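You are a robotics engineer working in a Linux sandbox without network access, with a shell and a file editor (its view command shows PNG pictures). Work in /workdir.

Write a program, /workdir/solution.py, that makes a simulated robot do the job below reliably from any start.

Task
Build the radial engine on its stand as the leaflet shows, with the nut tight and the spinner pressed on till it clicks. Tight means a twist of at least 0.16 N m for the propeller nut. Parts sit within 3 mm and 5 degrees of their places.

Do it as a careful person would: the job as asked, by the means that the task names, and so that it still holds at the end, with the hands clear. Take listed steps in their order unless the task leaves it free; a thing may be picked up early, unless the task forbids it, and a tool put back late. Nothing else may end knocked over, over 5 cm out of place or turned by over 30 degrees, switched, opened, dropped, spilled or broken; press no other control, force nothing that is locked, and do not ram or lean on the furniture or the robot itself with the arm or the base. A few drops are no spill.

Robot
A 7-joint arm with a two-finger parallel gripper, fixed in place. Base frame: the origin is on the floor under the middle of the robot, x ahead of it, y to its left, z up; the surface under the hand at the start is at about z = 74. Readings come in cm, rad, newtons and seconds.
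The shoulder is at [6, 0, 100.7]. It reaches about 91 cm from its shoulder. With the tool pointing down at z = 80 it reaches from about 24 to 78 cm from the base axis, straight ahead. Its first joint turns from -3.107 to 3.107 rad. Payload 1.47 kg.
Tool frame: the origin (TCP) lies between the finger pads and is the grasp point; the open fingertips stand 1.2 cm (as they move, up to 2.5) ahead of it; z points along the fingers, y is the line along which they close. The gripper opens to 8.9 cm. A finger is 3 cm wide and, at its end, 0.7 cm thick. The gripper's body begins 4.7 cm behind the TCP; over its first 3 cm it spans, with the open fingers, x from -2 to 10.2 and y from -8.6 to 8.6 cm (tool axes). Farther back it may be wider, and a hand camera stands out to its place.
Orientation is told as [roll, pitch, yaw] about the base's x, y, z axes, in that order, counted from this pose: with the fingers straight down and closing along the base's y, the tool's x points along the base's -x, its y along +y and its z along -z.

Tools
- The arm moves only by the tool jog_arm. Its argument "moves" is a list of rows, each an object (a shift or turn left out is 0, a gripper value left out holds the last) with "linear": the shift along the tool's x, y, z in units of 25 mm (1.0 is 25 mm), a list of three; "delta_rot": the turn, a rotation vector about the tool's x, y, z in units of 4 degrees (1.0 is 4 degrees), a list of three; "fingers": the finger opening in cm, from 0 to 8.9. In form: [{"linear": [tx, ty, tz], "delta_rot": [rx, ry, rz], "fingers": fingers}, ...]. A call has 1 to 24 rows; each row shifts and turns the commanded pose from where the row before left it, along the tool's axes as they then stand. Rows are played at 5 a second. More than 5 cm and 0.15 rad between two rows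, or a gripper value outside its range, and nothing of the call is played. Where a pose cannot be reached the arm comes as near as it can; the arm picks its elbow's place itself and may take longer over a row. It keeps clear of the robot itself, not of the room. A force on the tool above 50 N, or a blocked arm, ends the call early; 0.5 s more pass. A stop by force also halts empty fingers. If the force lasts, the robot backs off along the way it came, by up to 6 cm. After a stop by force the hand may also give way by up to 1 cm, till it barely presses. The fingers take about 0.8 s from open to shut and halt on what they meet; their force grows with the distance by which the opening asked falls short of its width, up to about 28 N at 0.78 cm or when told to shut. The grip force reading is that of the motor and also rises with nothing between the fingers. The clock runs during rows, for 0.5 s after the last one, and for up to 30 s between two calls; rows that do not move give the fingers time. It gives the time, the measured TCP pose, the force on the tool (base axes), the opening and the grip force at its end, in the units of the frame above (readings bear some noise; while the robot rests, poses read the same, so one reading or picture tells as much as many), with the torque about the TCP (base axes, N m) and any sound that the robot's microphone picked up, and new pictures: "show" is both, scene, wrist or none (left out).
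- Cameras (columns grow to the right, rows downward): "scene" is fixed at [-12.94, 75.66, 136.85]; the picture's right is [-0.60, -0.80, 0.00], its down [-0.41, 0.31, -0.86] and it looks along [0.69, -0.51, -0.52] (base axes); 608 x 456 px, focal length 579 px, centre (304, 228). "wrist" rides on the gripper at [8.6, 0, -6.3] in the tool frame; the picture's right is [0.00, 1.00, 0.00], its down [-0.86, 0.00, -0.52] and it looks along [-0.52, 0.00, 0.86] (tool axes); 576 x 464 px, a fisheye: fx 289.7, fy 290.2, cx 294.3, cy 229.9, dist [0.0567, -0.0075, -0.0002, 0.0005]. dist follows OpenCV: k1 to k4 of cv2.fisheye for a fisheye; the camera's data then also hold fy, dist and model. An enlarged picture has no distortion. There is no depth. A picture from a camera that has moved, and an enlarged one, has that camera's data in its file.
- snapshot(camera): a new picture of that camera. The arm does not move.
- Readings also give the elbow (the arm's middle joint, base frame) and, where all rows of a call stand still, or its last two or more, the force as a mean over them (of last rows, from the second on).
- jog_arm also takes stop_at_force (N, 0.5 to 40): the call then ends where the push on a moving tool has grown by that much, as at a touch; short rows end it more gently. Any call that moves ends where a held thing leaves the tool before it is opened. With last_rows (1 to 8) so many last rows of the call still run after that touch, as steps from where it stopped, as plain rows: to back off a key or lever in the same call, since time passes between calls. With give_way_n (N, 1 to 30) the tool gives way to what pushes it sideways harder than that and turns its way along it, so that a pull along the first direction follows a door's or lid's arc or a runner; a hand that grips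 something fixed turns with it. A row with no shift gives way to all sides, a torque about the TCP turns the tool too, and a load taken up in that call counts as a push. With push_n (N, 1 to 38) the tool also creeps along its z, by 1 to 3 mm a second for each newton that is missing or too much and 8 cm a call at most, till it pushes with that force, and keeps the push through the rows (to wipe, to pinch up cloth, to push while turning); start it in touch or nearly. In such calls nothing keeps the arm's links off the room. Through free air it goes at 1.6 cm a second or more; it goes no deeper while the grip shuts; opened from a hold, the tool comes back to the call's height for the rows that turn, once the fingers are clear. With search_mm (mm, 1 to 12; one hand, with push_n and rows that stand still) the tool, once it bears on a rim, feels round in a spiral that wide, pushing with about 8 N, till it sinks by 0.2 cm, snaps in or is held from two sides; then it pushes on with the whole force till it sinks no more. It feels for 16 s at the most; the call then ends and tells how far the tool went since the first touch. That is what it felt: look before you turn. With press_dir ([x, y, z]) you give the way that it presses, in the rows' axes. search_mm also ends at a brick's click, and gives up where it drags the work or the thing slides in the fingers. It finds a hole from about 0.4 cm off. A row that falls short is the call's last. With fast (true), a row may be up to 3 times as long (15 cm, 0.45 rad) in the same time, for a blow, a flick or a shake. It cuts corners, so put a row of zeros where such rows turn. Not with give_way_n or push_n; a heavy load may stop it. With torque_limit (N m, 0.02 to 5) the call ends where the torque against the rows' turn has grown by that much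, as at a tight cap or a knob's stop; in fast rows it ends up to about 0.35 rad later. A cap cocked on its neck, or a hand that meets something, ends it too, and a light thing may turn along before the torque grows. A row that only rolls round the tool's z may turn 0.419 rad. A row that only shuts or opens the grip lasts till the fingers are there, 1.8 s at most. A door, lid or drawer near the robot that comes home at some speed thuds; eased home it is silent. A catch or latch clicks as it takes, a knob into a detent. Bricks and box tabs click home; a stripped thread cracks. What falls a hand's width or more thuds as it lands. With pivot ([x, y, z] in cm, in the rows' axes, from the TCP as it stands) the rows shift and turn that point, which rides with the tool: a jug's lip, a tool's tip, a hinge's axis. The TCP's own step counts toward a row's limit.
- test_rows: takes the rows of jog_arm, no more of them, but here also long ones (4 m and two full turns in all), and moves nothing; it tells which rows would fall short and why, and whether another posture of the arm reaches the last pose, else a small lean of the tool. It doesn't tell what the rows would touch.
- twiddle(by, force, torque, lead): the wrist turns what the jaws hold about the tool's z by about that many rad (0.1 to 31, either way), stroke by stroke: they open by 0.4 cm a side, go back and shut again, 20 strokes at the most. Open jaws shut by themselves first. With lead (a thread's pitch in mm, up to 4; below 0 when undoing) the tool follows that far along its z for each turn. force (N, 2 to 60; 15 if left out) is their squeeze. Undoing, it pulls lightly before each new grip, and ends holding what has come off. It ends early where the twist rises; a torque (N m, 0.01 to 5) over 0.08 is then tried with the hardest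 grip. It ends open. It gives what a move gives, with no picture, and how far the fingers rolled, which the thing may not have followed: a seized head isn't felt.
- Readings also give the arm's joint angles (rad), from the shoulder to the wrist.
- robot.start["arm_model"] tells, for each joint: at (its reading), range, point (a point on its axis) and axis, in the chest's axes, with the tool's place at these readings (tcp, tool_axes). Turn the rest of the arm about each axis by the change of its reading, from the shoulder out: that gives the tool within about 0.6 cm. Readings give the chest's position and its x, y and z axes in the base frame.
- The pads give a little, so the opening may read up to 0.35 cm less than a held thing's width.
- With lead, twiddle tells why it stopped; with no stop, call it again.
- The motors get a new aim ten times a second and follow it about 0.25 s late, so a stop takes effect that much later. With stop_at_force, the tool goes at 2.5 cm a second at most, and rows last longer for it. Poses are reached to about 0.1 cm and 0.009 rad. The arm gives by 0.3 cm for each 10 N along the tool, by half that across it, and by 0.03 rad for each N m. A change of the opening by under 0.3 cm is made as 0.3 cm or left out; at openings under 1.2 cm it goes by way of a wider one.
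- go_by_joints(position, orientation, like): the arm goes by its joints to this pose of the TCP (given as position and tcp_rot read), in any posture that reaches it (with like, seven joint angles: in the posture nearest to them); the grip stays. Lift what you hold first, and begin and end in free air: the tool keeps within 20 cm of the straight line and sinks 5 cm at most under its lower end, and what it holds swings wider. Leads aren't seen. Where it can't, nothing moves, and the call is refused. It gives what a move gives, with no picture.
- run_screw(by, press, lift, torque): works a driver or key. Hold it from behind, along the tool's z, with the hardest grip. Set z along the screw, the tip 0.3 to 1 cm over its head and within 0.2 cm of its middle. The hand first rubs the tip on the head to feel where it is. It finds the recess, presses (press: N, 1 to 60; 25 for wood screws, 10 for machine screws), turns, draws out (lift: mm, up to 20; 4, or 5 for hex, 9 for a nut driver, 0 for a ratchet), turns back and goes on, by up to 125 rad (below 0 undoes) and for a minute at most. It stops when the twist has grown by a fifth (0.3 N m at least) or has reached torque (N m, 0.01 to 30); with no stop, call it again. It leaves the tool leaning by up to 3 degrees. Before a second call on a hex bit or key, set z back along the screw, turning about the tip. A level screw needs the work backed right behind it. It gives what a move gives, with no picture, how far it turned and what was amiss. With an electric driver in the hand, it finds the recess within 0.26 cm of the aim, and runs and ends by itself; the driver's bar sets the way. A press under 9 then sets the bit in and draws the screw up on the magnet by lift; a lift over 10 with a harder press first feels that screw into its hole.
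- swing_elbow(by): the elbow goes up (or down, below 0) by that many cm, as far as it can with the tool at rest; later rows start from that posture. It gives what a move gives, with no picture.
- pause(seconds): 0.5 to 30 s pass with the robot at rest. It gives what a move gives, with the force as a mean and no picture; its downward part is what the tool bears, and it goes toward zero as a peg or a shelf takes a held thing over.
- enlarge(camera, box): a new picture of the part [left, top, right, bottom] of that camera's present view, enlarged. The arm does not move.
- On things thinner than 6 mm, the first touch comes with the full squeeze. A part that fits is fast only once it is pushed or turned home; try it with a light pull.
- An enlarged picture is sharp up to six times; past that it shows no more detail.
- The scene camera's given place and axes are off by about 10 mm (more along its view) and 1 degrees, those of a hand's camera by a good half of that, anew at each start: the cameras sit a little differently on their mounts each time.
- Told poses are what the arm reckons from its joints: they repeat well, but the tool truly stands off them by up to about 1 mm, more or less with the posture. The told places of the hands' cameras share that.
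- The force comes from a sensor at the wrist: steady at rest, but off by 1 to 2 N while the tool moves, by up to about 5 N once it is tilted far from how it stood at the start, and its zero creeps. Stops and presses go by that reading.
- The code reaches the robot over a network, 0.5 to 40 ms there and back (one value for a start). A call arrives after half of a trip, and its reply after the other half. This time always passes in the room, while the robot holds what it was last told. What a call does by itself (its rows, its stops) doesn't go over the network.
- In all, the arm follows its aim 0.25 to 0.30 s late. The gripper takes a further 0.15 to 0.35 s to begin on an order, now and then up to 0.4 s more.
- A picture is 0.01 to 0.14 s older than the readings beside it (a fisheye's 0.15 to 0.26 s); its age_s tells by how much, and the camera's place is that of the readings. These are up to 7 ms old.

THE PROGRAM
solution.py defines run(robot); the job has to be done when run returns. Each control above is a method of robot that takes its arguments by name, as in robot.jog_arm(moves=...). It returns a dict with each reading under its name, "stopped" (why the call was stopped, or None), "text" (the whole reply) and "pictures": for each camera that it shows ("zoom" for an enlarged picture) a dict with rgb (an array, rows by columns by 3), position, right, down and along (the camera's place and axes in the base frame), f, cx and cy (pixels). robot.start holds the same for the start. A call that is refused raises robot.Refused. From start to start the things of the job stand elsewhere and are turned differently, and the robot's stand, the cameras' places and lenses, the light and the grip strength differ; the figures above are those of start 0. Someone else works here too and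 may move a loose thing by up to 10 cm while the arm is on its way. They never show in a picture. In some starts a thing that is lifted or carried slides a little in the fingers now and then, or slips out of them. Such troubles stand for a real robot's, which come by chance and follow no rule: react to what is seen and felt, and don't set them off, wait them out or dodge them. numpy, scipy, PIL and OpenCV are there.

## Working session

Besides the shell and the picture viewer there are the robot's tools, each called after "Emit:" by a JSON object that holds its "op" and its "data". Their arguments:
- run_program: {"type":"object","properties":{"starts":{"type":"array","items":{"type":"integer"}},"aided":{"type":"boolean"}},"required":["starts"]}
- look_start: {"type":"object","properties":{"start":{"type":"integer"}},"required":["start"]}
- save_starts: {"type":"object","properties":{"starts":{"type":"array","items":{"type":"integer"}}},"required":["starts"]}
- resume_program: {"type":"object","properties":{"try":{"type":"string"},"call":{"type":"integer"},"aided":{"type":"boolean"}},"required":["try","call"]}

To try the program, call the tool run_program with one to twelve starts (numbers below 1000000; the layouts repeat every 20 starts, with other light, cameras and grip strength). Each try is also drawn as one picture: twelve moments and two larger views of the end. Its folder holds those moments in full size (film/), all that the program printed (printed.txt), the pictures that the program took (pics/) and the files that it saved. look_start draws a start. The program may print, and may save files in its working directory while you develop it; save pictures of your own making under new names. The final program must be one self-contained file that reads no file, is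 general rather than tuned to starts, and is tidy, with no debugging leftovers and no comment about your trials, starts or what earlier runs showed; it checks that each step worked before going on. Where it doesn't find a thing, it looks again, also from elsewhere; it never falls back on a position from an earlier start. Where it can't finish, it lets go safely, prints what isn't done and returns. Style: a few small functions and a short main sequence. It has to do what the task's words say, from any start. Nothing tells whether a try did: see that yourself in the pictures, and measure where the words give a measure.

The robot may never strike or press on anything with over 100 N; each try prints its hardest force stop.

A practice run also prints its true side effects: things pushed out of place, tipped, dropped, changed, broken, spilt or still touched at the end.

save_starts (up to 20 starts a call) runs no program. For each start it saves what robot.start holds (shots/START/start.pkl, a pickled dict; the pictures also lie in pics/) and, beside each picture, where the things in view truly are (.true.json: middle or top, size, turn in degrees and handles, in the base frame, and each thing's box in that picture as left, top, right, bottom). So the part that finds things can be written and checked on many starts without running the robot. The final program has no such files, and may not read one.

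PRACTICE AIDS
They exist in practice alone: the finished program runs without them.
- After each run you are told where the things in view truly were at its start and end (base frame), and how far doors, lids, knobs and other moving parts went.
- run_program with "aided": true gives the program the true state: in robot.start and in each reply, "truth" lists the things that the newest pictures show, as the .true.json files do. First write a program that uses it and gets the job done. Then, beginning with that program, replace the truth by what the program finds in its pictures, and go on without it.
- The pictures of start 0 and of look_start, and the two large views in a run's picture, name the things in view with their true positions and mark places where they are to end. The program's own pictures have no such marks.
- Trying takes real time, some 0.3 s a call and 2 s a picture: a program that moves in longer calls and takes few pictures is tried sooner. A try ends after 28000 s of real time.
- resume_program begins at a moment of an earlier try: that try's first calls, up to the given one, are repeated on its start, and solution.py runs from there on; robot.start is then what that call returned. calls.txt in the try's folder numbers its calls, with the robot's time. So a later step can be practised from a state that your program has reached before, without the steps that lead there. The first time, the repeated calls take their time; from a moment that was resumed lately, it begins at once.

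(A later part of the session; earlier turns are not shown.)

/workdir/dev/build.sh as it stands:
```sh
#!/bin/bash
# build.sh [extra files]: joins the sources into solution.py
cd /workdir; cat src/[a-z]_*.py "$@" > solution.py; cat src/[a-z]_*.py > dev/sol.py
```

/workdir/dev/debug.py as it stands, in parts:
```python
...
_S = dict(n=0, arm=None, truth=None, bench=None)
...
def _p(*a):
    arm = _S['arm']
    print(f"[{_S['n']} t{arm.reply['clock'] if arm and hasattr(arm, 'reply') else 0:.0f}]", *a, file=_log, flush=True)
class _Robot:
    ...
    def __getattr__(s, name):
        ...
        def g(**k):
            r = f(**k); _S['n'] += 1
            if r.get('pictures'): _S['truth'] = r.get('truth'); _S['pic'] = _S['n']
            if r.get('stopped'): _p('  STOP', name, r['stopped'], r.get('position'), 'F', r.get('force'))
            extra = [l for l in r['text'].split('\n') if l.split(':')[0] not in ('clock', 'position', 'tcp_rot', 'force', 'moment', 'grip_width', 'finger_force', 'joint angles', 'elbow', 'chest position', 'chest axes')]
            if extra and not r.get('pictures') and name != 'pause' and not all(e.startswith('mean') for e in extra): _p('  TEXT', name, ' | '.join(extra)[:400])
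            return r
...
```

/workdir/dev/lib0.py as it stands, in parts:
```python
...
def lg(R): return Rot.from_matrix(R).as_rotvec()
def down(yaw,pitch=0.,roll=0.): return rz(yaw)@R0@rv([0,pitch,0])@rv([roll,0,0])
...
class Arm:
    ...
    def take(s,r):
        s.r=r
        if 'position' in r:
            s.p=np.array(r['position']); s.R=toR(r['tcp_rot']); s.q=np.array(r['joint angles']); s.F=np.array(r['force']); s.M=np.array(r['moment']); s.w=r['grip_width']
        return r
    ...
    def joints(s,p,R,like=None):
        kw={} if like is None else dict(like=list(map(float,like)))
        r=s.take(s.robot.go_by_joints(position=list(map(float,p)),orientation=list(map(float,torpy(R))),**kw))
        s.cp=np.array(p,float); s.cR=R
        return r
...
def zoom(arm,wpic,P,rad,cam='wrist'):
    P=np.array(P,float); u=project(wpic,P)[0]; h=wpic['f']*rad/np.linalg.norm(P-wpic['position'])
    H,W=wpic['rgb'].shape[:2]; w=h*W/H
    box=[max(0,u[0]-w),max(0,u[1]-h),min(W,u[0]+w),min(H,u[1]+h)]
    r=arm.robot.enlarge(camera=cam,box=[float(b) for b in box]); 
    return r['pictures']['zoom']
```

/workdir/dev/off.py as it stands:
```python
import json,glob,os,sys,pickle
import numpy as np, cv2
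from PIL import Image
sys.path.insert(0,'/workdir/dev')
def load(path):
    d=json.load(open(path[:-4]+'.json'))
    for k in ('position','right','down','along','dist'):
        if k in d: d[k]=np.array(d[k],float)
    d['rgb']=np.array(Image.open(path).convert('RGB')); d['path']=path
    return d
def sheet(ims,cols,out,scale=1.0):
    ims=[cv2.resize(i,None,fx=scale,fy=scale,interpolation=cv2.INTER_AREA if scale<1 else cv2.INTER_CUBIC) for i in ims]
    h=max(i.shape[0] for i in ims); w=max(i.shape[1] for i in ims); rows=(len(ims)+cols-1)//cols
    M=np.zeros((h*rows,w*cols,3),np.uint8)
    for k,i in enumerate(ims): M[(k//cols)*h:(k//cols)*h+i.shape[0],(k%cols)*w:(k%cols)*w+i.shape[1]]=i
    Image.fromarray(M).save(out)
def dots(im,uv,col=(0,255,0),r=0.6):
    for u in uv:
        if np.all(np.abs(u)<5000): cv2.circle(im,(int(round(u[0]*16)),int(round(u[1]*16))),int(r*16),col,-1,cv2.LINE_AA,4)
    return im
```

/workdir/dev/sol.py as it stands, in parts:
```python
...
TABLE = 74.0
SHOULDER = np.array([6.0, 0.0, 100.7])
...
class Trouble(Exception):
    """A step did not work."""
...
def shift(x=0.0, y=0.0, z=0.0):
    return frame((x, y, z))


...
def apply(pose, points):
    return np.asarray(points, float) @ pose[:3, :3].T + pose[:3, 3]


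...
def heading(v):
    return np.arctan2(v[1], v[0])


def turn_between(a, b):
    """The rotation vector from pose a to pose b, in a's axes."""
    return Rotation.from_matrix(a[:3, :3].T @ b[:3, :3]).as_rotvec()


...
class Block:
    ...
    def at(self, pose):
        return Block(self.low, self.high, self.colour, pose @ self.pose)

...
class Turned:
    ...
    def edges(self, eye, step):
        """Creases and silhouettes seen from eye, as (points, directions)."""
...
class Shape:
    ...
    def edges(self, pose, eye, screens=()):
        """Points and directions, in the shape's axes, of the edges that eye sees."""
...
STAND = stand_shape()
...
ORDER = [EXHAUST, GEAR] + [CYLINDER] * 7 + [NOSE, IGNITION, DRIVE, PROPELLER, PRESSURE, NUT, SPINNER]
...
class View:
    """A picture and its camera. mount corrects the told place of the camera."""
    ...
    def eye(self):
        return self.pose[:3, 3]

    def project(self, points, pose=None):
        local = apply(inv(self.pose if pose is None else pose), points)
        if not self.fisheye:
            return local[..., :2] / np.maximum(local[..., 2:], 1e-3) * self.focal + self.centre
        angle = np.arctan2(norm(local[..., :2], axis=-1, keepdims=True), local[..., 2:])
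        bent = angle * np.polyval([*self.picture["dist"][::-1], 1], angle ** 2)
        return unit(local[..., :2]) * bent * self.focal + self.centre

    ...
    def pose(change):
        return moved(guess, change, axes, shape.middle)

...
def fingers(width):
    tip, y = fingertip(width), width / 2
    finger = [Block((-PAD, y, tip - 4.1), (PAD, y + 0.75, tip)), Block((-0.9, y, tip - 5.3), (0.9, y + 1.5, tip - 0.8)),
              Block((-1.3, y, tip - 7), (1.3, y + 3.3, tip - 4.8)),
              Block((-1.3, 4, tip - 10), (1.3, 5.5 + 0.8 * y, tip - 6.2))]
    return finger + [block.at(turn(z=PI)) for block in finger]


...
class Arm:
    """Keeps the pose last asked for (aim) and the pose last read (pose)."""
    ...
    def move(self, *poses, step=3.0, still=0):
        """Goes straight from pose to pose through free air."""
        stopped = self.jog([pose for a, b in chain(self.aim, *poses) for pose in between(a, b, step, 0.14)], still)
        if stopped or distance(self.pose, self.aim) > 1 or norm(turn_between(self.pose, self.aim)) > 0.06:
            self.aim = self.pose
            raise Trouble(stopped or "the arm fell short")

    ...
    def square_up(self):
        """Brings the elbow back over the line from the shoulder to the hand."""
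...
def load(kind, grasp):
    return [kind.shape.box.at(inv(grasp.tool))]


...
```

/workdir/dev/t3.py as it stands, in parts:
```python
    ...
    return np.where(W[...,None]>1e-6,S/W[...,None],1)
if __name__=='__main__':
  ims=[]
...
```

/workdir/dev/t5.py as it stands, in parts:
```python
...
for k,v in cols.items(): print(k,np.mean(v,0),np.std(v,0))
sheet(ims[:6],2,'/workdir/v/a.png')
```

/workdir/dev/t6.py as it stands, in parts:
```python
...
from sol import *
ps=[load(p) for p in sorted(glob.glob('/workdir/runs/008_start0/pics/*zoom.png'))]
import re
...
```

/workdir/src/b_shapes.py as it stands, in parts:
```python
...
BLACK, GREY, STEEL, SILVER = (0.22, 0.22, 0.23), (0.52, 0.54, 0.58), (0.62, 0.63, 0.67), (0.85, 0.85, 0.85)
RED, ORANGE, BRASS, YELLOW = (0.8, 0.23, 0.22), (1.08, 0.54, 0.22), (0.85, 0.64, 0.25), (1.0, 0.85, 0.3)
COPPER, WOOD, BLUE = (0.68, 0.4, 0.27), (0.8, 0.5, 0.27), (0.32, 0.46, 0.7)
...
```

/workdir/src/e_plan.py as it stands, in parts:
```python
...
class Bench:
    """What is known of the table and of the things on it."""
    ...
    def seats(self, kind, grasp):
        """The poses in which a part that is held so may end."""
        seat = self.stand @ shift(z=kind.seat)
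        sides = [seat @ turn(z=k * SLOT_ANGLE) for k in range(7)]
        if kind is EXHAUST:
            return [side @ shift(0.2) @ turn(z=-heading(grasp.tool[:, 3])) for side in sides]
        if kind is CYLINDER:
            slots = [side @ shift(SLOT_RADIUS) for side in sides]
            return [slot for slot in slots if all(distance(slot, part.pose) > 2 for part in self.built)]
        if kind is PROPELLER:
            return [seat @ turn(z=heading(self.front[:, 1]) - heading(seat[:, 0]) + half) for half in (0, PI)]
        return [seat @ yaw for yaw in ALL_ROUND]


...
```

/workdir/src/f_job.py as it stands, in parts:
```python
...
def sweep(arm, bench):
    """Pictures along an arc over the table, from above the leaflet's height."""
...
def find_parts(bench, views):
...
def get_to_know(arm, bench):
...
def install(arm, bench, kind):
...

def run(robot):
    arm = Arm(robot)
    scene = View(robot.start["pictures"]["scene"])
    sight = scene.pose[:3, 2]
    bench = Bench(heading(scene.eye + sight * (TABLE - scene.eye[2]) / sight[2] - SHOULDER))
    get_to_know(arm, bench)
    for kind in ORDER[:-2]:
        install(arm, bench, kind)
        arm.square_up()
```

```bash
cd /workdir; cat runs/009_start0/log.txt; wc -l solution.py src/*; cat > dev/fits.py <<'E'
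from off import *
from sol import *
np.set_printoptions(suppress=True,linewidth=200,precision=2)
SH={k.name:k.shape for k in ORDER}; SH['stand']=STAND
def records(run):
    d=glob.glob(f'/workdir/runs/{run}*')[0]; out=[]
    with open(d+'/fits.pkl','rb') as f:
        while True:
            try: r=pickle.load(f)
            except EOFError: break
            r['dir']=d; out.append(r)
    pics=sorted(glob.glob(d+'/pics/*zoom.png'),key=lambda p:int(os.path.basename(p).split('_')[0]))
    nums=[int(os.path.basename(p).split('_')[0]) for p in pics]
    off=nums[-1]-out[-1]['pic'] if out[0]['pic'] not in nums else 0
    for r in out: r['path']=d+f"/pics/{r['pic']+off:03d}_zoom.png"
    return out
def view_of(r): return View(load(r['path']),r['mount'])
def scr(r): return [b.at(r['tool']) for b in fingers(r['width'])]
def draw(r,pose=None,v=None,label=''):
    v=v or view_of(r); pose=r['pose'] if pose is None else pose; sh=SH[r['name']]
    P,_=sh.edges(pose,v.eye,scr(r)); im=dots(v.rgb.copy(),v.project(apply(pose,P)),r=1.0)
    cv2.putText(im,f"{r['pic']} {r['name']} {r['q']:.2f} {label}",(5,20),0,0.6,(255,0,0),2); return im
if __name__=='__main__':
    R=records(sys.argv[1]); sel=sys.argv[2:]
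    if sel and sel[0].isdigit(): R=[r for r in R if str(r['pic']) in sel]
    elif sel: R=[r for r in R if any(s in r['name'] for s in sel)]
    R=R[-12:]; n=len(R)
    sheet([draw(r) for r in R],min(n,3 if n<=6 else 4),'/workdir/v/a.png',0.9 if n<=6 else 0.7)
E
cd dev; python fits.py 009
```

```text
[1 t0]   TEXT jog_arm joints allow a turn about the tool's z of: [2.793, -4.712]
[3 t5]   TEXT jog_arm joints allow a turn about the tool's z of: [1.222, -5.061]
[6 t9]   TEXT jog_arm joints allow a turn about the tool's z of: [1.222, -5.061]
[9 t14]   TEXT jog_arm joints allow a turn about the tool's z of: [1.222, -5.236]
[12 t19]   TEXT jog_arm joints allow a turn about the tool's z of: [1.047, -5.236]
[15 t24]   TEXT jog_arm joints allow a turn about the tool's z of: [1.047, -5.411]
[18 t28]   TEXT jog_arm joints allow a turn about the tool's z of: [1.047, -5.411]
[21 t33]   TEXT jog_arm joints allow a turn about the tool's z of: [1.047, -4.887]
[22 t40]   TEXT jog_arm joints allow a turn about the tool's z of: [1.222, -4.712]
[24 t43]   fit stand q=0.84 d=[-0.83  1.07 -0.46] r(deg)=[ -0.14   0.07 -25.78] 
[25 t43]   TEXT jog_arm joints allow a turn about the tool's z of: [1.222, -5.236]
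[27 t49]   fit stand q=0.83 d=[0.16 0.05 0.12] r(deg)=[ 0.06 -0.47  0.09] 
[28 t49]   TEXT jog_arm joints allow a turn about the tool's z of: [2.967, -3.665]
[30 t54]   fit stand q=0.82 d=[-0.3   0.47 -0.05] r(deg)=[ 0.44  0.2  -0.02] 
[31 t54]   TEXT jog_arm joints allow a turn about the tool's z of: [4.189, -2.443]
[33 t59]   fit stand q=0.75 d=[-0.46 -0.28 -0.03] r(deg)=[-0.22  0.43 -0.06] 
[34 t59]   TEXT jog_arm joints allow a turn about the tool's z of: [5.585, -1.396]
[36 t63]   fit stand q=0.79 d=[-0.09 -0.25  0.08] r(deg)=[-0.19  0.17  0.04] 
[36 t63] calibrate (0.0s) mount [ 0.21  0.26 -0.28] [-4.98  4.4  -1.46] stand [52.02 20.14 74.  ] -0.14 err 0.35
[36 t63] find_parts (5.3s) exhaust rin[55.6  3.5] propeller[54.5 45.1] nose case[40.6 -3. ] ignition ri[ 65.2 -12.3] cylinder[65.  22.5] cylinder[43.  31.8] cylinder[39.3 44.2] cylinder[64.2 31.9] cylinder[40.6  7.2] cylinder[55.1 62.1] cylinder[62.7 46.7] spinner[40.6 22. ] pressure wa[ 53.4 -19.3] cam gear[ 46.8 -14.4] propeller n[ 39. -16.] drive washe[ 58.  -17.5]
[37 t63]   TEXT jog_arm joints allow a turn about the tool's z of: [5.411, -1.396]
[38 t73]   TEXT jog_arm mean force: [-0.22, 0.16, 0.28] | joints allow a turn about the tool's z of: [5.411, -1.396]
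[40 t75]   fit exhaust ring q=0.80 d=[-0.16  0.17  0.11] r(deg)=[-0. -0. -0.] err [0.04 0.13 0.12] yaw 0.0 truetilt 0
[41 t75]   TEXT jog_arm joints allow a turn about the tool's z of: [5.411, -1.396]
[42 t76]   TEXT jog_arm mean force: [-0.33, 0.1, 0.02] | joints allow a turn about the tool's z of: [5.411, -1.396]
[43 t78]   TEXT jog_arm joints allow a turn about the tool's z of: [4.363, -2.443]
[44 t79]   TEXT jog_arm mean force: [0.03, 0.09, -0.05] | joints allow a turn about the tool's z of: [4.363, -2.443]
[45 t80]   TEXT jog_arm mean force: [-0.03, 0.58, 0.26] | joints allow a turn about the tool's z of: [4.363, -2.443]
[46 t81]   TEXT jog_arm mean force: [-0.04, 0.3, 0.16] | joints allow a turn about the tool's z of: [4.363, -2.443]
[47 t82]   TEXT jog_arm mean force: [-0.17, 0.28, 0.15] | joints allow a turn about the tool's z of: [4.363, -2.443]
[48 t83]   TEXT jog_arm joints allow a turn about the tool's z of: [5.411, -2.443]
[49 t86]   TEXT jog_arm mean force: [-0.31, 0.01, 0.15] | joints allow a turn about the tool's z of: [5.411, -2.443]
[50 t87]   TEXT jog_arm mean force: [-0.04, 0.15, 0.36] | joints allow a turn about the tool's z of: [5.411, -2.443]
[51 t88]   TEXT jog_arm mean force: [0.05, 0.18, 0.19] | joints allow a turn about the tool's z of: [5.411, -2.443]
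[52 t89]   TEXT jog_arm mean force: [-0.06, 0.05, 0.15] | joints allow a turn about the tool's z of: [5.411, -2.443]
[53 t90]   TEXT jog_arm mean force: [-0.18, 0.03, 0.22] | joints allow a turn about the tool's z of: [5.411, -2.443]
[54 t91]   TEXT jog_arm joints allow a turn about the tool's z of: [4.363, -2.443]
[54 t93] take (0.0s) exhaust ring post [ 0.08 43.73 80.49 -1.49 -0.19  0.  ] w 1.36 q [-0.75  0.14  0.8   2.53 -0.33  0.33 -1.24] F [0.1, -0.1, -0.7]
[54 t93] plan_seat (0.0s) drop 0.00
[55 t93]   TEXT jog_arm joints allow a turn about the tool's z of: [5.585, -1.222]
[56 t96]   TEXT jog_arm mean force: [-0.31, 0.08, -0.29] | joints allow a turn about the tool's z of: [5.585, -1.222]
[57 t97]   TEXT jog_arm mean force: [0.09, 0.0, -0.34] | joints allow a turn about the tool's z of: [5.585, -1.222]
[58 t98]   TEXT jog_arm mean force: [-0.4, -0.18, -0.39] | joints allow a turn about the tool's z of: [5.585, -1.222]
[59 t99]   TEXT jog_arm mean force: [-0.2, 0.2, -0.33] | joints allow a turn about the tool's z of: [5.585, -1.222]
[61 t102]   fit exhaust ring q=0.63 d=[ 0.17  0.1  -0.05] r(deg)=[-0.17 -0.58 -0.  ] err [-0.01  0.17  0.16] yaw 0.0 truetilt 1
[62 t102]   TEXT jog_arm joints allow a turn about the tool's z of: [5.585, -1.222]
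[63 t103]   TEXT jog_arm mean force: [-0.38, 0.21, -0.05] | joints allow a turn about the tool's z of: [5.585, -1.222]
[64 t104]   TEXT jog_arm mean force: [-0.05, 0.07, -0.3] | joints allow a turn about the tool's z of: [5.585, -1.222]
[65 t105]   TEXT jog_arm mean force: [0.04, 0.07, -0.05] | joints allow a turn about the tool's z of: [5.585, -1.222]
[66 t106]   TEXT jog_arm mean force: [0.19, -0.12, -0.47] | joints allow a turn about the tool's z of: [5.585, -1.222]
[67 t108]   TEXT jog_arm joints allow a turn about the tool's z of: [5.585, -1.222]
[68 t109]   TEXT jog_arm mean force: [-0.17, 0.12, -0.15] | joints allow a turn about the tool's z of: [5.585, -1.222]
[69 t110]   TEXT jog_arm mean force: [-0.22, 0.11, -0.15] | joints allow a turn about the tool's z of: [5.585, -1.222]
[70 t111]   TEXT jog_arm mean force: [-0.3, 0.33, -0.27] | joints allow a turn about the tool's z of: [5.585, -1.222]
[71 t112]   TEXT jog_arm mean force: [-0.15, 0.08, -0.11] | joints allow a turn about the tool's z of: [5.585, -1.222]
[72 t113]   TEXT jog_arm joints allow a turn about the tool's z of: [5.585, -1.222]
[73 t116]   TEXT jog_arm joints allow a turn about the tool's z of: [4.712, -2.269]
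[74 t120]   STOP jog_arm stopped in row 9: the force on the tool changed by as much as was asked; the commanded pose now lies on the row's line, as far along as the tool got [46.64, 17.28, 78.61] F [-0.4, 0.7, 1.3]
[74 t120]   TEXT jog_arm joints allow a turn about the tool's z of: [5.585, -2.269] | stopped in row 9: the force on the tool changed by as much as was asked; the commanded pose now lies on the row's line, as far along as the tool got
[74 t123] insert (0.3s) post [ 0.4  44.16 78.61 -1.61 -0.2   0.01] w 1.36 q [-0.46  0.25  0.79  2.51 -0.49  0.29 -1.26] F [-0.4, 0.7, 1.3]
[75 t123]   TEXT jog_arm mean force: [-0.37, 0.54, 0.58] | joints allow a turn about the tool's z of: [5.585, -2.269]
[76 t124]   TEXT jog_arm joints allow a turn about the tool's z of: [4.538, -2.269]
[77 t125]   TEXT jog_arm joints allow a turn about the tool's z of: [5.585, -1.222]
[78 t127]   TEXT jog_arm mean force: [-0.04, 0.05, 0.3] | joints allow a turn about the tool's z of: [5.585, -1.222]
[80 t130]   fit exhaust ring q=0.63 d=[ 0.14 -0.1   0.1 ] r(deg)=[-0.26 -0.68 -0.  ] err [-0.02  0.15  0.11] yaw 0.0 truetilt 0
[80 t130] install (0.5s) =====exhaust ring
[82 t132]   TEXT jog_arm joints allow a turn about the tool's z of: [4.363, -1.571]
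[83 t137]   TEXT jog_arm mean force: [-0.03, 0.04, 0.03] | joints allow a turn about the tool's z of: [4.363, -1.571]
[85 t140]   fit cam gear q=0.19 d=[ 0.2   0.16 -0.  ] r(deg)=[-0. -0.  0.] err [8.02 2.01 0.  ] yaw 0.0 truetilt 0
[85 t140] install TROUBLE no cam gear where it was expected
  1155 solution.py
    78 src/a_base.py
   220 src/b_shapes.py
   305 src/c_vision.py
   115 src/d_arm.py
   162 src/e_plan.py
   211 src/f_job.py
  2246 totalTraceback (most recent call last):
  File "/workdir/dev/fits.py", line 28, in <module>
    sheet([draw(r) for r in R],min(n,3 if n<=6 else 4),'/workdir/v/a.png',0.9 if n<=6 else 0.7)
           ~~~~^^^
  File "/workdir/dev/fits.py", line 20, in draw
    v=v or view_of(r); pose=r['pose'] if pose is None else pose; sh=SH[r['name']]
           ~~~~~~~^^^
  File "/workdir/dev/fits.py", line 17, in view_of
    def view_of(r): return View(load(r['path']),r['mount'])
                                ~~~~^^^^^^^^^^^
TypeError: load() missing 1 required positional argument: 'grasp'
```

View /workdir/v/a.png

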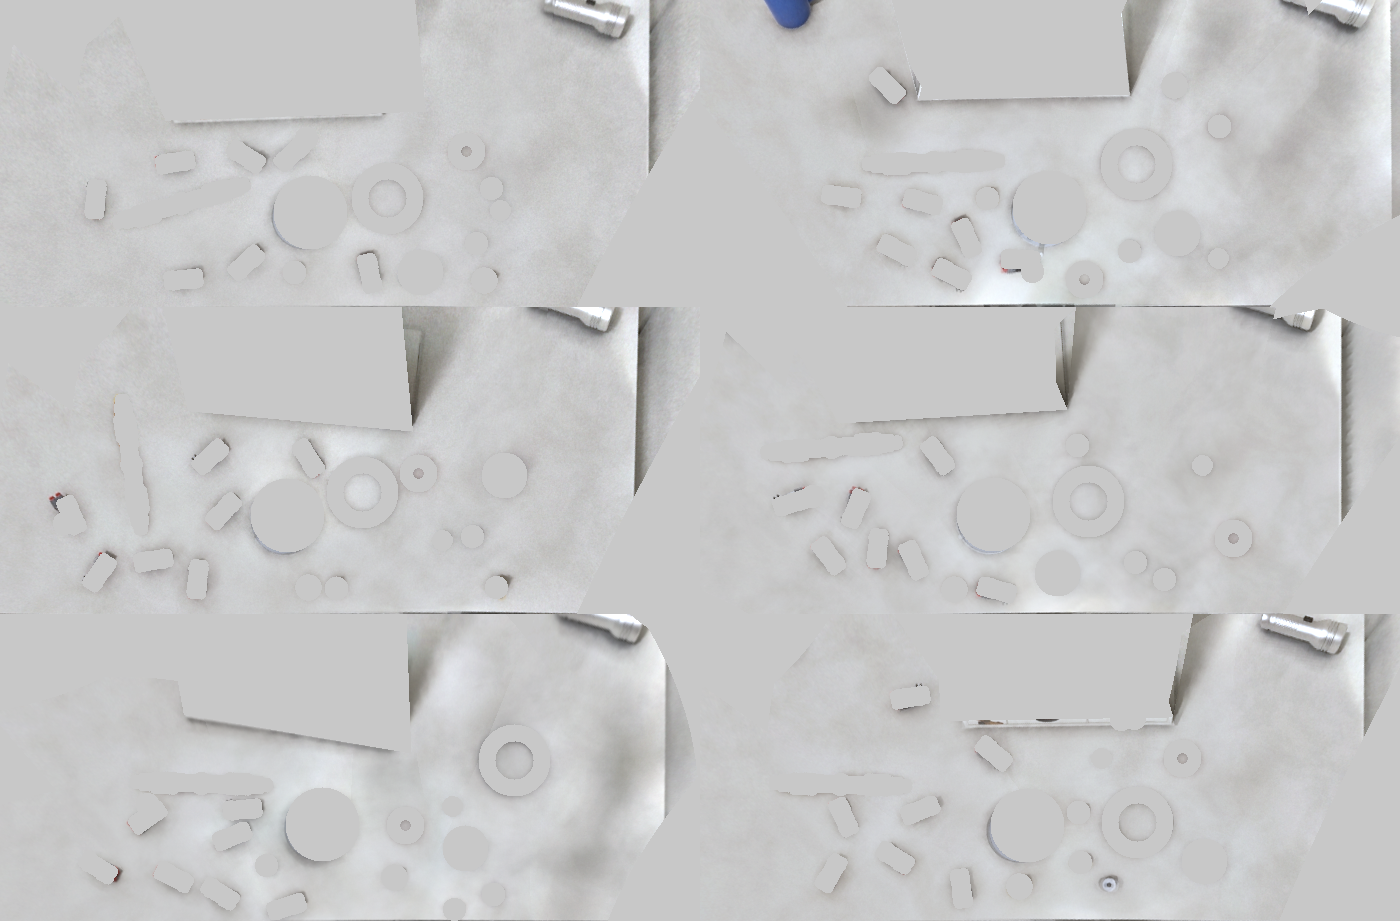

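```bash
cd /workdir; sed -i 's/def load(path)/def loadpic(path)/' dev/off.py; sed -i 's/View(load(/View(loadpic(/g' dev/*.py
python - <<'E'
s=open('src/b_shapes.py').read()
s=s.replace("(0.85, 0.64, 0.25)","(0.75, 0.52, 0.1)")
open('src/b_shapes.py','w').write(s)
s=open('src/e_plan.py').read()
s=s.replace("side @ shift(0.2)","side @ shift(0.08)")
open('src/e_plan.py','w').write(s)
s=open('src/f_job.py').read()
a=s.index('def run(robot)')
s=s[:a]+'''def persist(arm, bench, kind):
    for _ in range(3):
        try:
            return install(arm, bench, kind)
        except Trouble as trouble:
            print(trouble)
            if arm.width < kind.width + 0.2:
                raise
            arm.move(shift(z=6) @ arm.aim)
            find_parts(bench, sweep(arm, bench))
    raise Trouble("gave up")


def run(robot):
    arm = Arm(robot)
    scene = View(robot.start["pictures"]["scene"])
    sight = scene.pose[:3, 2]
    bench = Bench(heading(scene.eye + sight * (TABLE - scene.eye[2]) / sight[2] - SHOULDER))
    get_to_know(arm, bench)
    for kind in ORDER[:-2]:
        persist(arm, bench, kind)
        arm.square_up()
'''
open('src/f_job.py','w').write(s)
s=open('dev/debug.py').read()
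s=s.replace("'chest position', 'chest axes')]","'chest position', 'chest axes', 'mean force') and not l.startswith('joints allow') and l != r.get('stopped')]")
s=s.replace("_p('  STOP', name, r['stopped'],","_p('  STOP', name, r['stopped'][:60],")
s+='''
_settle = Arm.settle
def _s(self):
    n = _S['n']; e0 = self.pose[:3, 3] - self.aim[:3, 3]; _settle(self)
    if VERBOSE: _p('    settle', _S['n'] - n, e0, '->', self.pose[:3, 3] - self.aim[:3, 3], turn_between(self.aim, self.pose) * 1000)
Arm.settle = _s
VERBOSE = True
'''
open('dev/debug.py','w').write(s)
E
bash dev/build.sh dev/debug.py; cd dev; python t5.py | cut -c1-3,150-260 | head -10;  python fits.py 009
```

```text
20 cam  0.88 prop 0.89 driv 1.70 [0.66 engine cyli]
21 6 cam  0.92 prop 0.91 driv 2.83 [0.70 engine cyli]
22 cam  [0.91 propeller n] prop [0.73 cam gear] driv 2.23 [1.00 engine cyli]
23  cam  0.93 prop 0.77 driv 2.14 [0.65 engine cyli]
24  cam  0.91 prop 0.82 driv 1.45 [0.66 engine cyli]
25 cam  0.90 prop 0.76 driv [1.44 ?] [1.31 ?]
26 cam  0.92 prop 0.89 driv 1.32
27  cam  0.91 prop 0.90 driv 1.54
28 7 cam  0.92 prop 0.94 driv 2.05 [0.57 engine cyli]
29  cam  0.91 prop 0.88 driv 1.20Traceback (most recent call last):
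  File "/workdir/dev/fits.py", line 28, in <module>
    sheet([draw(r) for r in R],min(n,3 if n<=6 else 4),'/workdir/v/a.png',0.9 if n<=6 else 0.7)
           ~~~~^^^
  File "/workdir/dev/fits.py", line 20, in draw
    v=v or view_of(r); pose=r['pose'] if pose is None else pose; sh=SH[r['name']]
           ~~~~~~~^^^
  File "/workdir/dev/fits.py", line 17, in view_of
    def view_of(r): return View(loadpic(r['path']),r['mount'])
                                ~~~~~~~^^^^^^^^^^^
  File "/workdir/dev/off.py", line 6, in loadpic
    d=json.load(open(path[:-4]+'.json'))
                ~~~~^^^^^^^^^^^^^^^^^^^
FileNotFoundError: [Errno 2] No such file or directory: '/workdir/runs/009_start0/pics/043_zoom.json'
```

Emit:
{"op": "run_program", "data": {"starts": [0], "aided": true}}

```text
start 0: the program crashed; ended at 240 s after 158 calls; force stops 0; side effects: rad jug2 is still touched; picture: runs/010_start0/film.png
truly, at the start (base frame, cm): exhaust ring middle [55.4, 3.5, 74.7], turned -147.0 degrees; cam gear middle [39.0, -16.2, 75.7], turned -39.0 degrees; nose case middle [40.3, -3.1, 75.5], turned 31.0 degrees; ignition ring middle [65.3, -12.5, 74.5], turned -83.0 degrees; drive washer middle [57.9, -17.6, 74.5], turned 101.0 degrees; two-blade propeller middle [54.7, 44.9, 74.6], turned -74.0 degrees; pressure washer middle [53.4, -19.2, 74.4], turned -92.0 degrees; engine cylinder middle [40.9, 7.2, 75.2], turned 14.0 degrees; engine cylinder middle [64.9, 22.6, 75.2], turned -51.0 degrees; engine cylinder middle [42.8, 31.7, 75.2], turned -49.0 degrees; engine cylinder middle [39.2, 44.2, 75.2], turned -80.0 degrees; engine cylinder middle [64.0, 31.5, 75.2], turned -120.0 degrees; engine cylinder middle [54.8, 62.3, 75.2], turned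 178.0 degrees; engine cylinder middle [62.8, 46.5, 75.2], turned 94.0 degrees; propeller nut middle [46.6, -14.4, 74.5], turned -58.0 degrees; spinner middle [40.5, 21.8, 75.4], turned -78.0 degrees
truly, at the end (base frame, cm): exhaust ring middle [51.8, 20.0, 76.3], turned -120.0 degrees; cam gear middle [52.0, 20.0, 79.3], turned 8.0 degrees; nose case middle [40.3, -3.1, 75.5], turned 31.0 degrees; ignition ring middle [65.3, -12.5, 74.5], turned -83.0 degrees; drive washer middle [57.9, -17.6, 74.5], turned 101.0 degrees; two-blade propeller middle [54.7, 44.9, 74.6], turned -74.0 degrees; pressure washer middle [53.4, -19.2, 74.4], turned -92.0 degrees; engine cylinder middle [40.9, 7.2, 75.2], turned 14.0 degrees; engine cylinder middle [55.6, 15.5, 80.3], turned -52.0 degrees; engine cylinder middle [42.8, 31.7, 75.2], turned -49.0 degrees; engine cylinder middle [39.2, 44.2, 75.2], turned -80.0 degrees; engine cylinder middle [64.0, 31.5, 75.2], turned -120.0 degrees; engine cylinder middle [54.8, 62.3, 75.2], turned 178.0 degrees; engine cylinder middle [62.8, 46.5, 75.2], turned 94.0 degrees; propeller nut middle [46.6, -14.4, 74.5], turned -58.0 degrees; spinner middle [40.5, 21.8, 75.4], turned -78.0 degrees
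the cylinder does not go in
Traceback (most recent call last):
  File "solution.py", line 1103, in run
    persist(arm, bench, kind)
    ~~~~~~~^^^^^^^^^^^^^^^^^^
  File "solution.py", line 1086, in persist
    return install(arm, bench, kind)
  File "solution.py", line 1152, in g
    try: r = f(*a, **k)
             ~^^^^^^^^^
  File "solution.py", line 1074, in install
    seat, grasp = insert(arm, bench, kind, grasp)
                  ~~~~~~^^^^^^^^^^^^^^^^^^^^^^^^^
  File "solution.py", line 1152, in g
    try: r = f(*a, **k)
             ~^^^^^^^^^
  File "solution.py", line 1056, in insert
    raise Trouble(f"the {kind.name} does not go in")
<run_path>.Trouble: the cylinder does not go in
```

```bash
cd /workdir; tail -n +8 runs/010_start0/log.txt | cut -c1-220; ls runs/010_start0/pics | grep zoom.png | tr '\n' ' '; tail -5 runs/010_start0/calls.txt
```

```text
[40 t76]   fit exhaust ring q=0.82 d=[-0.15  0.18  0.11] r(deg)=[-0. -0. -0.] err [0.05 0.12 0.04] yaw 0.0 truetilt 0
[47 t84]     settle 4 [-0.1   0.02  0.21] -> [-0.04  0.02  0.05] [-4.01 -1.96 -5.36]
[52 t91]     settle 4 [0.06 0.01 0.08] -> [-0.    0.02 -0.  ] [-2.   -2.37 -3.4 ]
[54 t94] take (0.0s) exhaust ring post [ 0.08 43.71 80.53 -1.49 -0.2   0.  ] w 1.36 q [-0.75  0.14  0.8   2.53 -0.33  0.33 -1.24] F [-0.2, 0.0, -0.4]
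[54 t94] plan_seat (0.0s) drop 0.00
[57 t99]     settle 2 [ 0.01 -0.    0.03] -> [-0.   -0.02  0.01] [-1.   -2.49  2.23]
[59 t101]   fit exhaust ring q=0.64 d=[0.14 0.08 0.  ] r(deg)=[-0.11 -0.51 -0.  ] err [0.01 0.14 0.06] yaw 0.0 truetilt 0
[64 t106]     settle 4 [ 0.02 -0.01  0.08] -> [-0.02 -0.09  0.03] [-7.97 -0.66  4.41]
[69 t112]     settle 4 [-0.1  -0.01  0.03] -> [-0.08  0.01 -0.03] [-4.9   0.16 -4.61]
[72 t119]   STOP jog_arm stopped in row 9: the force on the tool changed by as much a [46.48, 17.49, 78.59] F [-0.3, -0.2, 0.4]
[72 t121] insert (0.3s) post [ 0.41 44.1  78.59 -1.61 -0.2   0.01] w 1.36 q [-0.46  0.25  0.79  2.51 -0.48  0.29 -1.27] F [-0.3, -0.2, 0.4]
[78 t128]   fit exhaust ring q=0.56 d=[-0.03  0.01  0.14] r(deg)=[ 0.37  0.64 -0.  ] err [0.11 0.1  0.06] yaw 0.0 truetilt 0
[78 t128] install (0.5s) =====exhaust ring
[84 t139]   fit cam gear q=0.87 d=[-0.19  0.23 -0.01] r(deg)=[-0.  0.  0.] err [ 0.03  0.05 -0.08] yaw 0.0 truetilt 0
[91 t147]     settle 4 [-0.04  0.04  0.03] -> [-0.05  0.06  0.02] [-0.    0.   -4.46]
[96 t154]     settle 4 [-0.09 -0.06  0.07] -> [-0.02  0.03 -0.02] [-0.    0.   -4.46]
[98 t157] take (0.0s) cam gear post [-0.46 36.72 82.3  -1.51  0.    0.  ] w 1.68 q [ 0.04 -0.09 -0.5   2.6  -0.07  0.62 -1.45] F [0.0, -0.2, -0.4]
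[98 t157] plan_seat (0.4s) drop 1.35
[104 t169]     settle 4 [-0.07 -0.02 -0.1 ] -> [-0.02  0.06 -0.05] [-1.   -0.    0.88]
[106 t170]   fit cam gear q=0.85 d=[-0.09  0.12 -0.01] r(deg)=[0.09 0.41 0.  ] err [ 0.05  0.05 -0.11] yaw 0.0 truetilt 0
[111 t176]     settle 4 [ 0.02 -0.01 -0.02] -> [-0.03 -0.02 -0.01] [1.55 0.21 0.88]
[112 t177]     settle 0 [-0.01 -0.02 -0.03] -> [-0.01 -0.02 -0.03] [1.55 0.21 0.88]
[115 t185] insert (0.6s) post [ 0.41 50.14 83.75 -1.53 -0.   -0.01] w 1.68 q [ 0.49  0.28 -0.08  2.09  0.02  0.78 -1.54] F [-0.1, 0.4, 0.0]
[121 t191]   fit cam gear q=0.83 d=[ 0.02 -0.03  0.09] r(deg)=[-0.16 -0.09 -0.  ] err [0.03 0.1  0.02] yaw 0.0 truetilt 0
[121 t191] install (0.9s) =====cam gear
[126 t200]   fit cylinder q=0.84 d=[-0.09  0.26 -0.02] r(deg)=[ 0.   -0.   -4.87] err [-0.01  0.11 -0.09] yaw -0.5 truetilt 0
[133 t208]     settle 4 [ 0.01 -0.13 -0.01] -> [-0.07  0.01 -0.04] [-4.99 -5.01  2.1 ]
[138 t215]     settle 4 [-0.06 -0.    0.  ] -> [ 0.08  0.04 -0.02] [-4.    3.    2.11]
[140 t218] take (0.0s) cylinder post [ 0.35 63.49 80.13  1.25 -0.    0.  ] w 2.52 q [ 0.67  0.8  -0.44  1.44  0.37  0.99  1.04] F [-0.3, 0.1, -0.1]
[140 t218] plan_seat (0.0s) drop 0.00
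[145 t225]     settle 4 [0.   0.07 0.02] -> [-0.02  0.04  0.01] [ 5.01  1.99 -5.33]
[147 t226]   fit cylinder q=0.83 d=[-0.1  -0.04 -0.09] r(deg)=[ 0.35  0.67 -0.76] err [-0.03  0.17  0.03] yaw -0.3 truetilt 0
[152 t232]     settle 4 [ 0.01 -0.03  0.03] -> [-0.01  0.01  0.01] [ 1.06  4.62 -5.57]
[157 t237]     settle 4 [-0.03  0.02 -0.01] -> [0.04 0.08 0.05] [1.13 4.57 2.43]
[158 t237]   STOP jog_arm stopped in row 9: the force on the tool changed by as much a [56.39, 14.53, 81.81] F [-0.5, -0.5, 0.2]
[158 t240] insert TROUBLE the cylinder does not go in
[158 t240] install TROUBLE the cylinder does not go in
029_zoom.png 033_zoom.png 037_zoom.png 041_zoom.png 044_zoom.png 049_zoom.png 072_zoom.png 095_zoom.png 102_zoom.png 127_zoom.png 144_zoom.png 150_zoom.png 173_zoom.png 154 233.8 s jog_arm
155 234.9 s jog_arm
156 236.0 s jog_arm
157 237.2 s jog_arm
158 239.6 s jog_arm
```

```bash
cd /workdir; cat > dev/e7.py <<'E'
def run(robot):
    np.set_printoptions(suppress=True,linewidth=200)
    a=Arm(robot); out=open('log.txt','w')
    def sh(tag): print(tag,'err',(a.p-a.cp).round(2),'r',(lg(a.R@a.cR.T)*1000).round(0),'q',((a.q-q0)*1000).round(0),file=out)
    R=down(np.pi/2)
    a.joints([56,0,100],R,like=[0,0.2,0,1.8,0,1.0,1.57]); a.move([56,0,95],still=3); q0=a.q.copy(); sh('0')
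    for d in [(0,1,0)]*7+[(0,-1,0)]*8+[(1,0,0)]*7+[(-1,0,0)]*8:
        a.move(a.cp+0.03*np.array(d),still=2); sh(str(d))
    for k in range(8): a.move(a.cp+[0,0,-0.2],still=0); sh('down')
    for k in range(3):
        p=a.cp.copy(); a.move(p+[0,0,1.5]); a.move(p,step=0.4); sh('again')
    a.take(robot.pause(seconds=1)); sh('pause'); a.take(robot.pause(seconds=5)); sh('pause')
E
cat dev/lib0.py dev/e7.py > solution.py
```

```text
(no output)
```

Emit:
{"op": "run_program", "data": {"starts": [0]}}

```text
start 0: the program ran to its end; ended at 58 s after 48 calls; force stops 0; side effects: none; picture: runs/011_start0/film.png
truly, at the start (base frame, cm): exhaust ring middle [55.4, 3.5, 74.7], turned -147.0 degrees; cam gear middle [39.0, -16.2, 75.7], turned -39.0 degrees; nose case middle [40.3, -3.1, 75.5], turned 31.0 degrees; ignition ring middle [65.3, -12.5, 74.5], turned -83.0 degrees; drive washer middle [57.9, -17.6, 74.5], turned 101.0 degrees; two-blade propeller middle [54.7, 44.9, 74.6], turned -74.0 degrees; pressure washer middle [53.4, -19.2, 74.4], turned -92.0 degrees; engine cylinder middle [40.9, 7.2, 75.2], turned 14.0 degrees; engine cylinder middle [64.9, 22.6, 75.2], turned -51.0 degrees; engine cylinder middle [42.8, 31.7, 75.2], turned -49.0 degrees; engine cylinder middle [39.2, 44.2, 75.2], turned -80.0 degrees; engine cylinder middle [64.0, 31.5, 75.2], turned -120.0 degrees; engine cylinder middle [54.8, 62.3, 75.2], turned 178.0 degrees; engine cylinder middle [62.8, 46.5, 75.2], turned 94.0 degrees; propeller nut middle [46.6, -14.4, 74.5], turned -58.0 degrees; spinner middle [40.5, 21.8, 75.4], turned -78.0 degrees
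truly, at the end (base frame, cm): exhaust ring middle [55.4, 3.5, 74.7], turned -147.0 degrees; cam gear middle [39.0, -16.2, 75.7], turned -39.0 degrees; nose case middle [40.3, -3.1, 75.5], turned 31.0 degrees; ignition ring middle [65.3, -12.5, 74.5], turned -83.0 degrees; drive washer middle [57.9, -17.6, 74.5], turned 101.0 degrees; two-blade propeller middle [54.7, 44.9, 74.6], turned -74.0 degrees; pressure washer middle [53.4, -19.2, 74.4], turned -92.0 degrees; engine cylinder middle [40.9, 7.2, 75.2], turned 14.0 degrees; engine cylinder middle [64.9, 22.6, 75.2], turned -51.0 degrees; engine cylinder middle [42.8, 31.7, 75.2], turned -49.0 degrees; engine cylinder middle [39.2, 44.2, 75.2], turned -80.0 degrees; engine cylinder middle [64.0, 31.5, 75.2], turned -120.0 degrees; engine cylinder middle [54.8, 62.3, 75.2], turned 178.0 degrees; engine cylinder middle [62.8, 46.5, 75.2], turned 94.0 degrees; propeller nut middle [46.6, -14.4, 74.5], turned -58.0 degrees; spinner middle [40.5, 21.8, 75.4], turned -78.0 degrees
```

```bash
cd /workdir; cat runs/011_start0/log.txt
```

```text
0 err [ 0.01 -0.01 -0.04] r [-4. -0.  0.] q [0. 0. 0. 0. 0. 0. 0.]
(0, 1, 0) err [ 0.01 -0.04 -0.03] r [-4. -0.  0.] q [0. 0. 0. 0. 0. 0. 0.]
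(0, 1, 0) err [ 0.01 -0.06 -0.03] r [-4. -0.  0.] q [0. 0. 0. 0. 0. 0. 0.]
(0, 1, 0) err [ 0.01 -0.1  -0.03] r [-4. -0.  0.] q [0. 0. 0. 0. 0. 0. 0.]
(0, 1, 0) err [-0.02  0.05 -0.02] r [-4. -0.  0.] q [2. 0. 2. 2. 0. 0. 4.]
(0, 1, 0) err [-0.02  0.02 -0.02] r [-4. -0.  0.] q [2. 0. 2. 0. 0. 0. 4.]
(0, 1, 0) err [-0.02 -0.01 -0.02] r [-4. -0.  0.] q [2. 0. 2. 0. 0. 0. 4.]
(0, 1, 0) err [-0.02 -0.04 -0.02] r [-4. -0.  0.] q [2. 0. 2. 0. 0. 0. 4.]
(0, -1, 0) err [-0.02 -0.01 -0.02] r [-4. -0.  0.] q [2. 0. 2. 0. 0. 0. 4.]
(0, -1, 0) err [-0.02  0.01 -0.02] r [-4. -0.  0.] q [2. 0. 2. 0. 0. 0. 4.]
(0, -1, 0) err [-0.02  0.04 -0.02] r [-4. -0.  0.] q [2. 0. 2. 0. 0. 0. 4.]
(0, -1, 0) err [-0.02  0.07 -0.02] r [-4. -0.  0.] q [2. 0. 2. 0. 0. 0. 4.]
(0, -1, 0) err [ 0.01 -0.06 -0.02] r [-4. -0.  0.] q [0. 0. 0. 0. 0. 1. 0.]
(0, -1, 0) err [ 0.01 -0.02 -0.02] r [-4. -0.  0.] q [0. 0. 0. 0. 0. 0. 0.]
(0, -1, 0) err [ 0.01  0.01 -0.02] r [-4. -0.  0.] q [0. 0. 0. 0. 0. 0. 0.]
(0, -1, 0) err [ 0.01  0.04 -0.02] r [-4. -0.  0.] q [0. 0. 0. 0. 0. 0. 0.]
(1, 0, 0) err [-0.02  0.04 -0.02] r [-4. -0.  0.] q [0. 0. 0. 0. 0. 0. 0.]
(1, 0, 0) err [ 0.02  0.   -0.01] r [-4. -0.  0.] q [ 0.  4. -2. -3.  0.  1.  0.]
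(1, 0, 0) err [-0.01  0.   -0.01] r [-4. -0.  0.] q [ 0.  4.  0. -3.  0.  1.  0.]
(1, 0, 0) err [-0.04  0.   -0.01] r [-4. -0.  0.] q [ 0.  4.  0. -3.  0.  1.  0.]
(1, 0, 0) err [-0.07  0.   -0.01] r [-4. -0.  0.] q [ 0.  4.  0. -3.  0.  1.  0.]
(1, 0, 0) err [0.05 0.03 0.  ] r [-4. -0.  0.] q [ 0.  7.  0. -9.  0.  3.  0.]
(1, 0, 0) err [0.02 0.03 0.  ] r [-4. -0.  0.] q [ 0.  7.  0. -9.  0.  3.  0.]
(-1, 0, 0) err [0.05 0.03 0.  ] r [-4. -0.  0.] q [ 0.  7.  0. -9.  0.  3.  0.]
(-1, 0, 0) err [0.08 0.03 0.  ] r [-4. -0.  0.] q [ 0.  7.  0. -9.  0.  3.  0.]
(-1, 0, 0) err [-0.04 -0.01 -0.04] r [-4. -0.  0.] q [ 0.  4. -2. -3.  0.  1.  0.]
(-1, 0, 0) err [-0.01 -0.01 -0.04] r [-4. -0.  0.] q [ 0.  4. -2. -3.  0.  1.  0.]
(-1, 0, 0) err [ 0.02 -0.01 -0.04] r [-4. -0.  0.] q [ 0.  4. -2. -3.  0.  1.  0.]
(-1, 0, 0) err [ 0.05 -0.01 -0.04] r [-4. -0.  0.] q [ 0.  4. -2. -3.  0.  1.  0.]
(-1, 0, 0) err [ 0.    0.04 -0.02] r [-4. -0.  0.] q [0. 0. 0. 0. 0. 0. 0.]
(-1, 0, 0) err [ 0.03  0.04 -0.02] r [-4. -0.  0.] q [0. 0. 0. 0. 0. 0. 0.]
down err [-0.01 -0.04 -0.03] r [-4. -0.  0.] q [ 0.  0. -2.  5.  0. -6. -1.]
down err [-0.02 -0.04 -0.06] r [-4. -0.  0.] q [  0.   4.  -2.   9.   0. -11.  -1.]
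down err [-0.04 -0.03  0.05] r [-4. -0.  0.] q [  0.   4.  -2.  12.   0. -14.   0.]
down err [-0.04 -0.02  0.01] r [-4. -0.  0.] q [  0.   5.  -2.  16.   0. -21.   0.]
down err [-0.02 -0.02  0.01] r [-4. -0.  0.] q [  0.   9.  -2.  19.   0. -27.   0.]
down err [ 0.   -0.01 -0.03] r [-4. -0.  0.] q [  0.  11.  -2.  23.   0. -32.   0.]
down err [ 0.   -0.01 -0.03] r [-4. -0.  0.] q [  0.  14.  -2.  26.   0. -39.   0.]
down err [0.02 0.01 0.03] r [-4. -2.  0.] q [  0.  16.  -2.  28.   0. -42.   0.]
again err [ 0.02  0.01 -0.01] r [2. 2. 0.] q [  0.  18.  -2.  26.   5. -41.  -5.]
again err [-0.05 -0.01 -0.03] r [2. 2. 0.] q [  0.  16.  -4.  28.   5. -41.  -5.]
again err [-0.01  0.   -0.02] r [2. 2. 0.] q [  0.  18.  -4.  26.   6. -41.  -5.]
pause err [-0.01  0.   -0.02] r [2. 2. 0.] q [  0.  18.  -4.  28.   6. -41.  -5.]
pause err [-0.01  0.   -0.02] r [2. 2. 0.] q [  0.  18.  -4.  28.   6. -41.  -5.]
```

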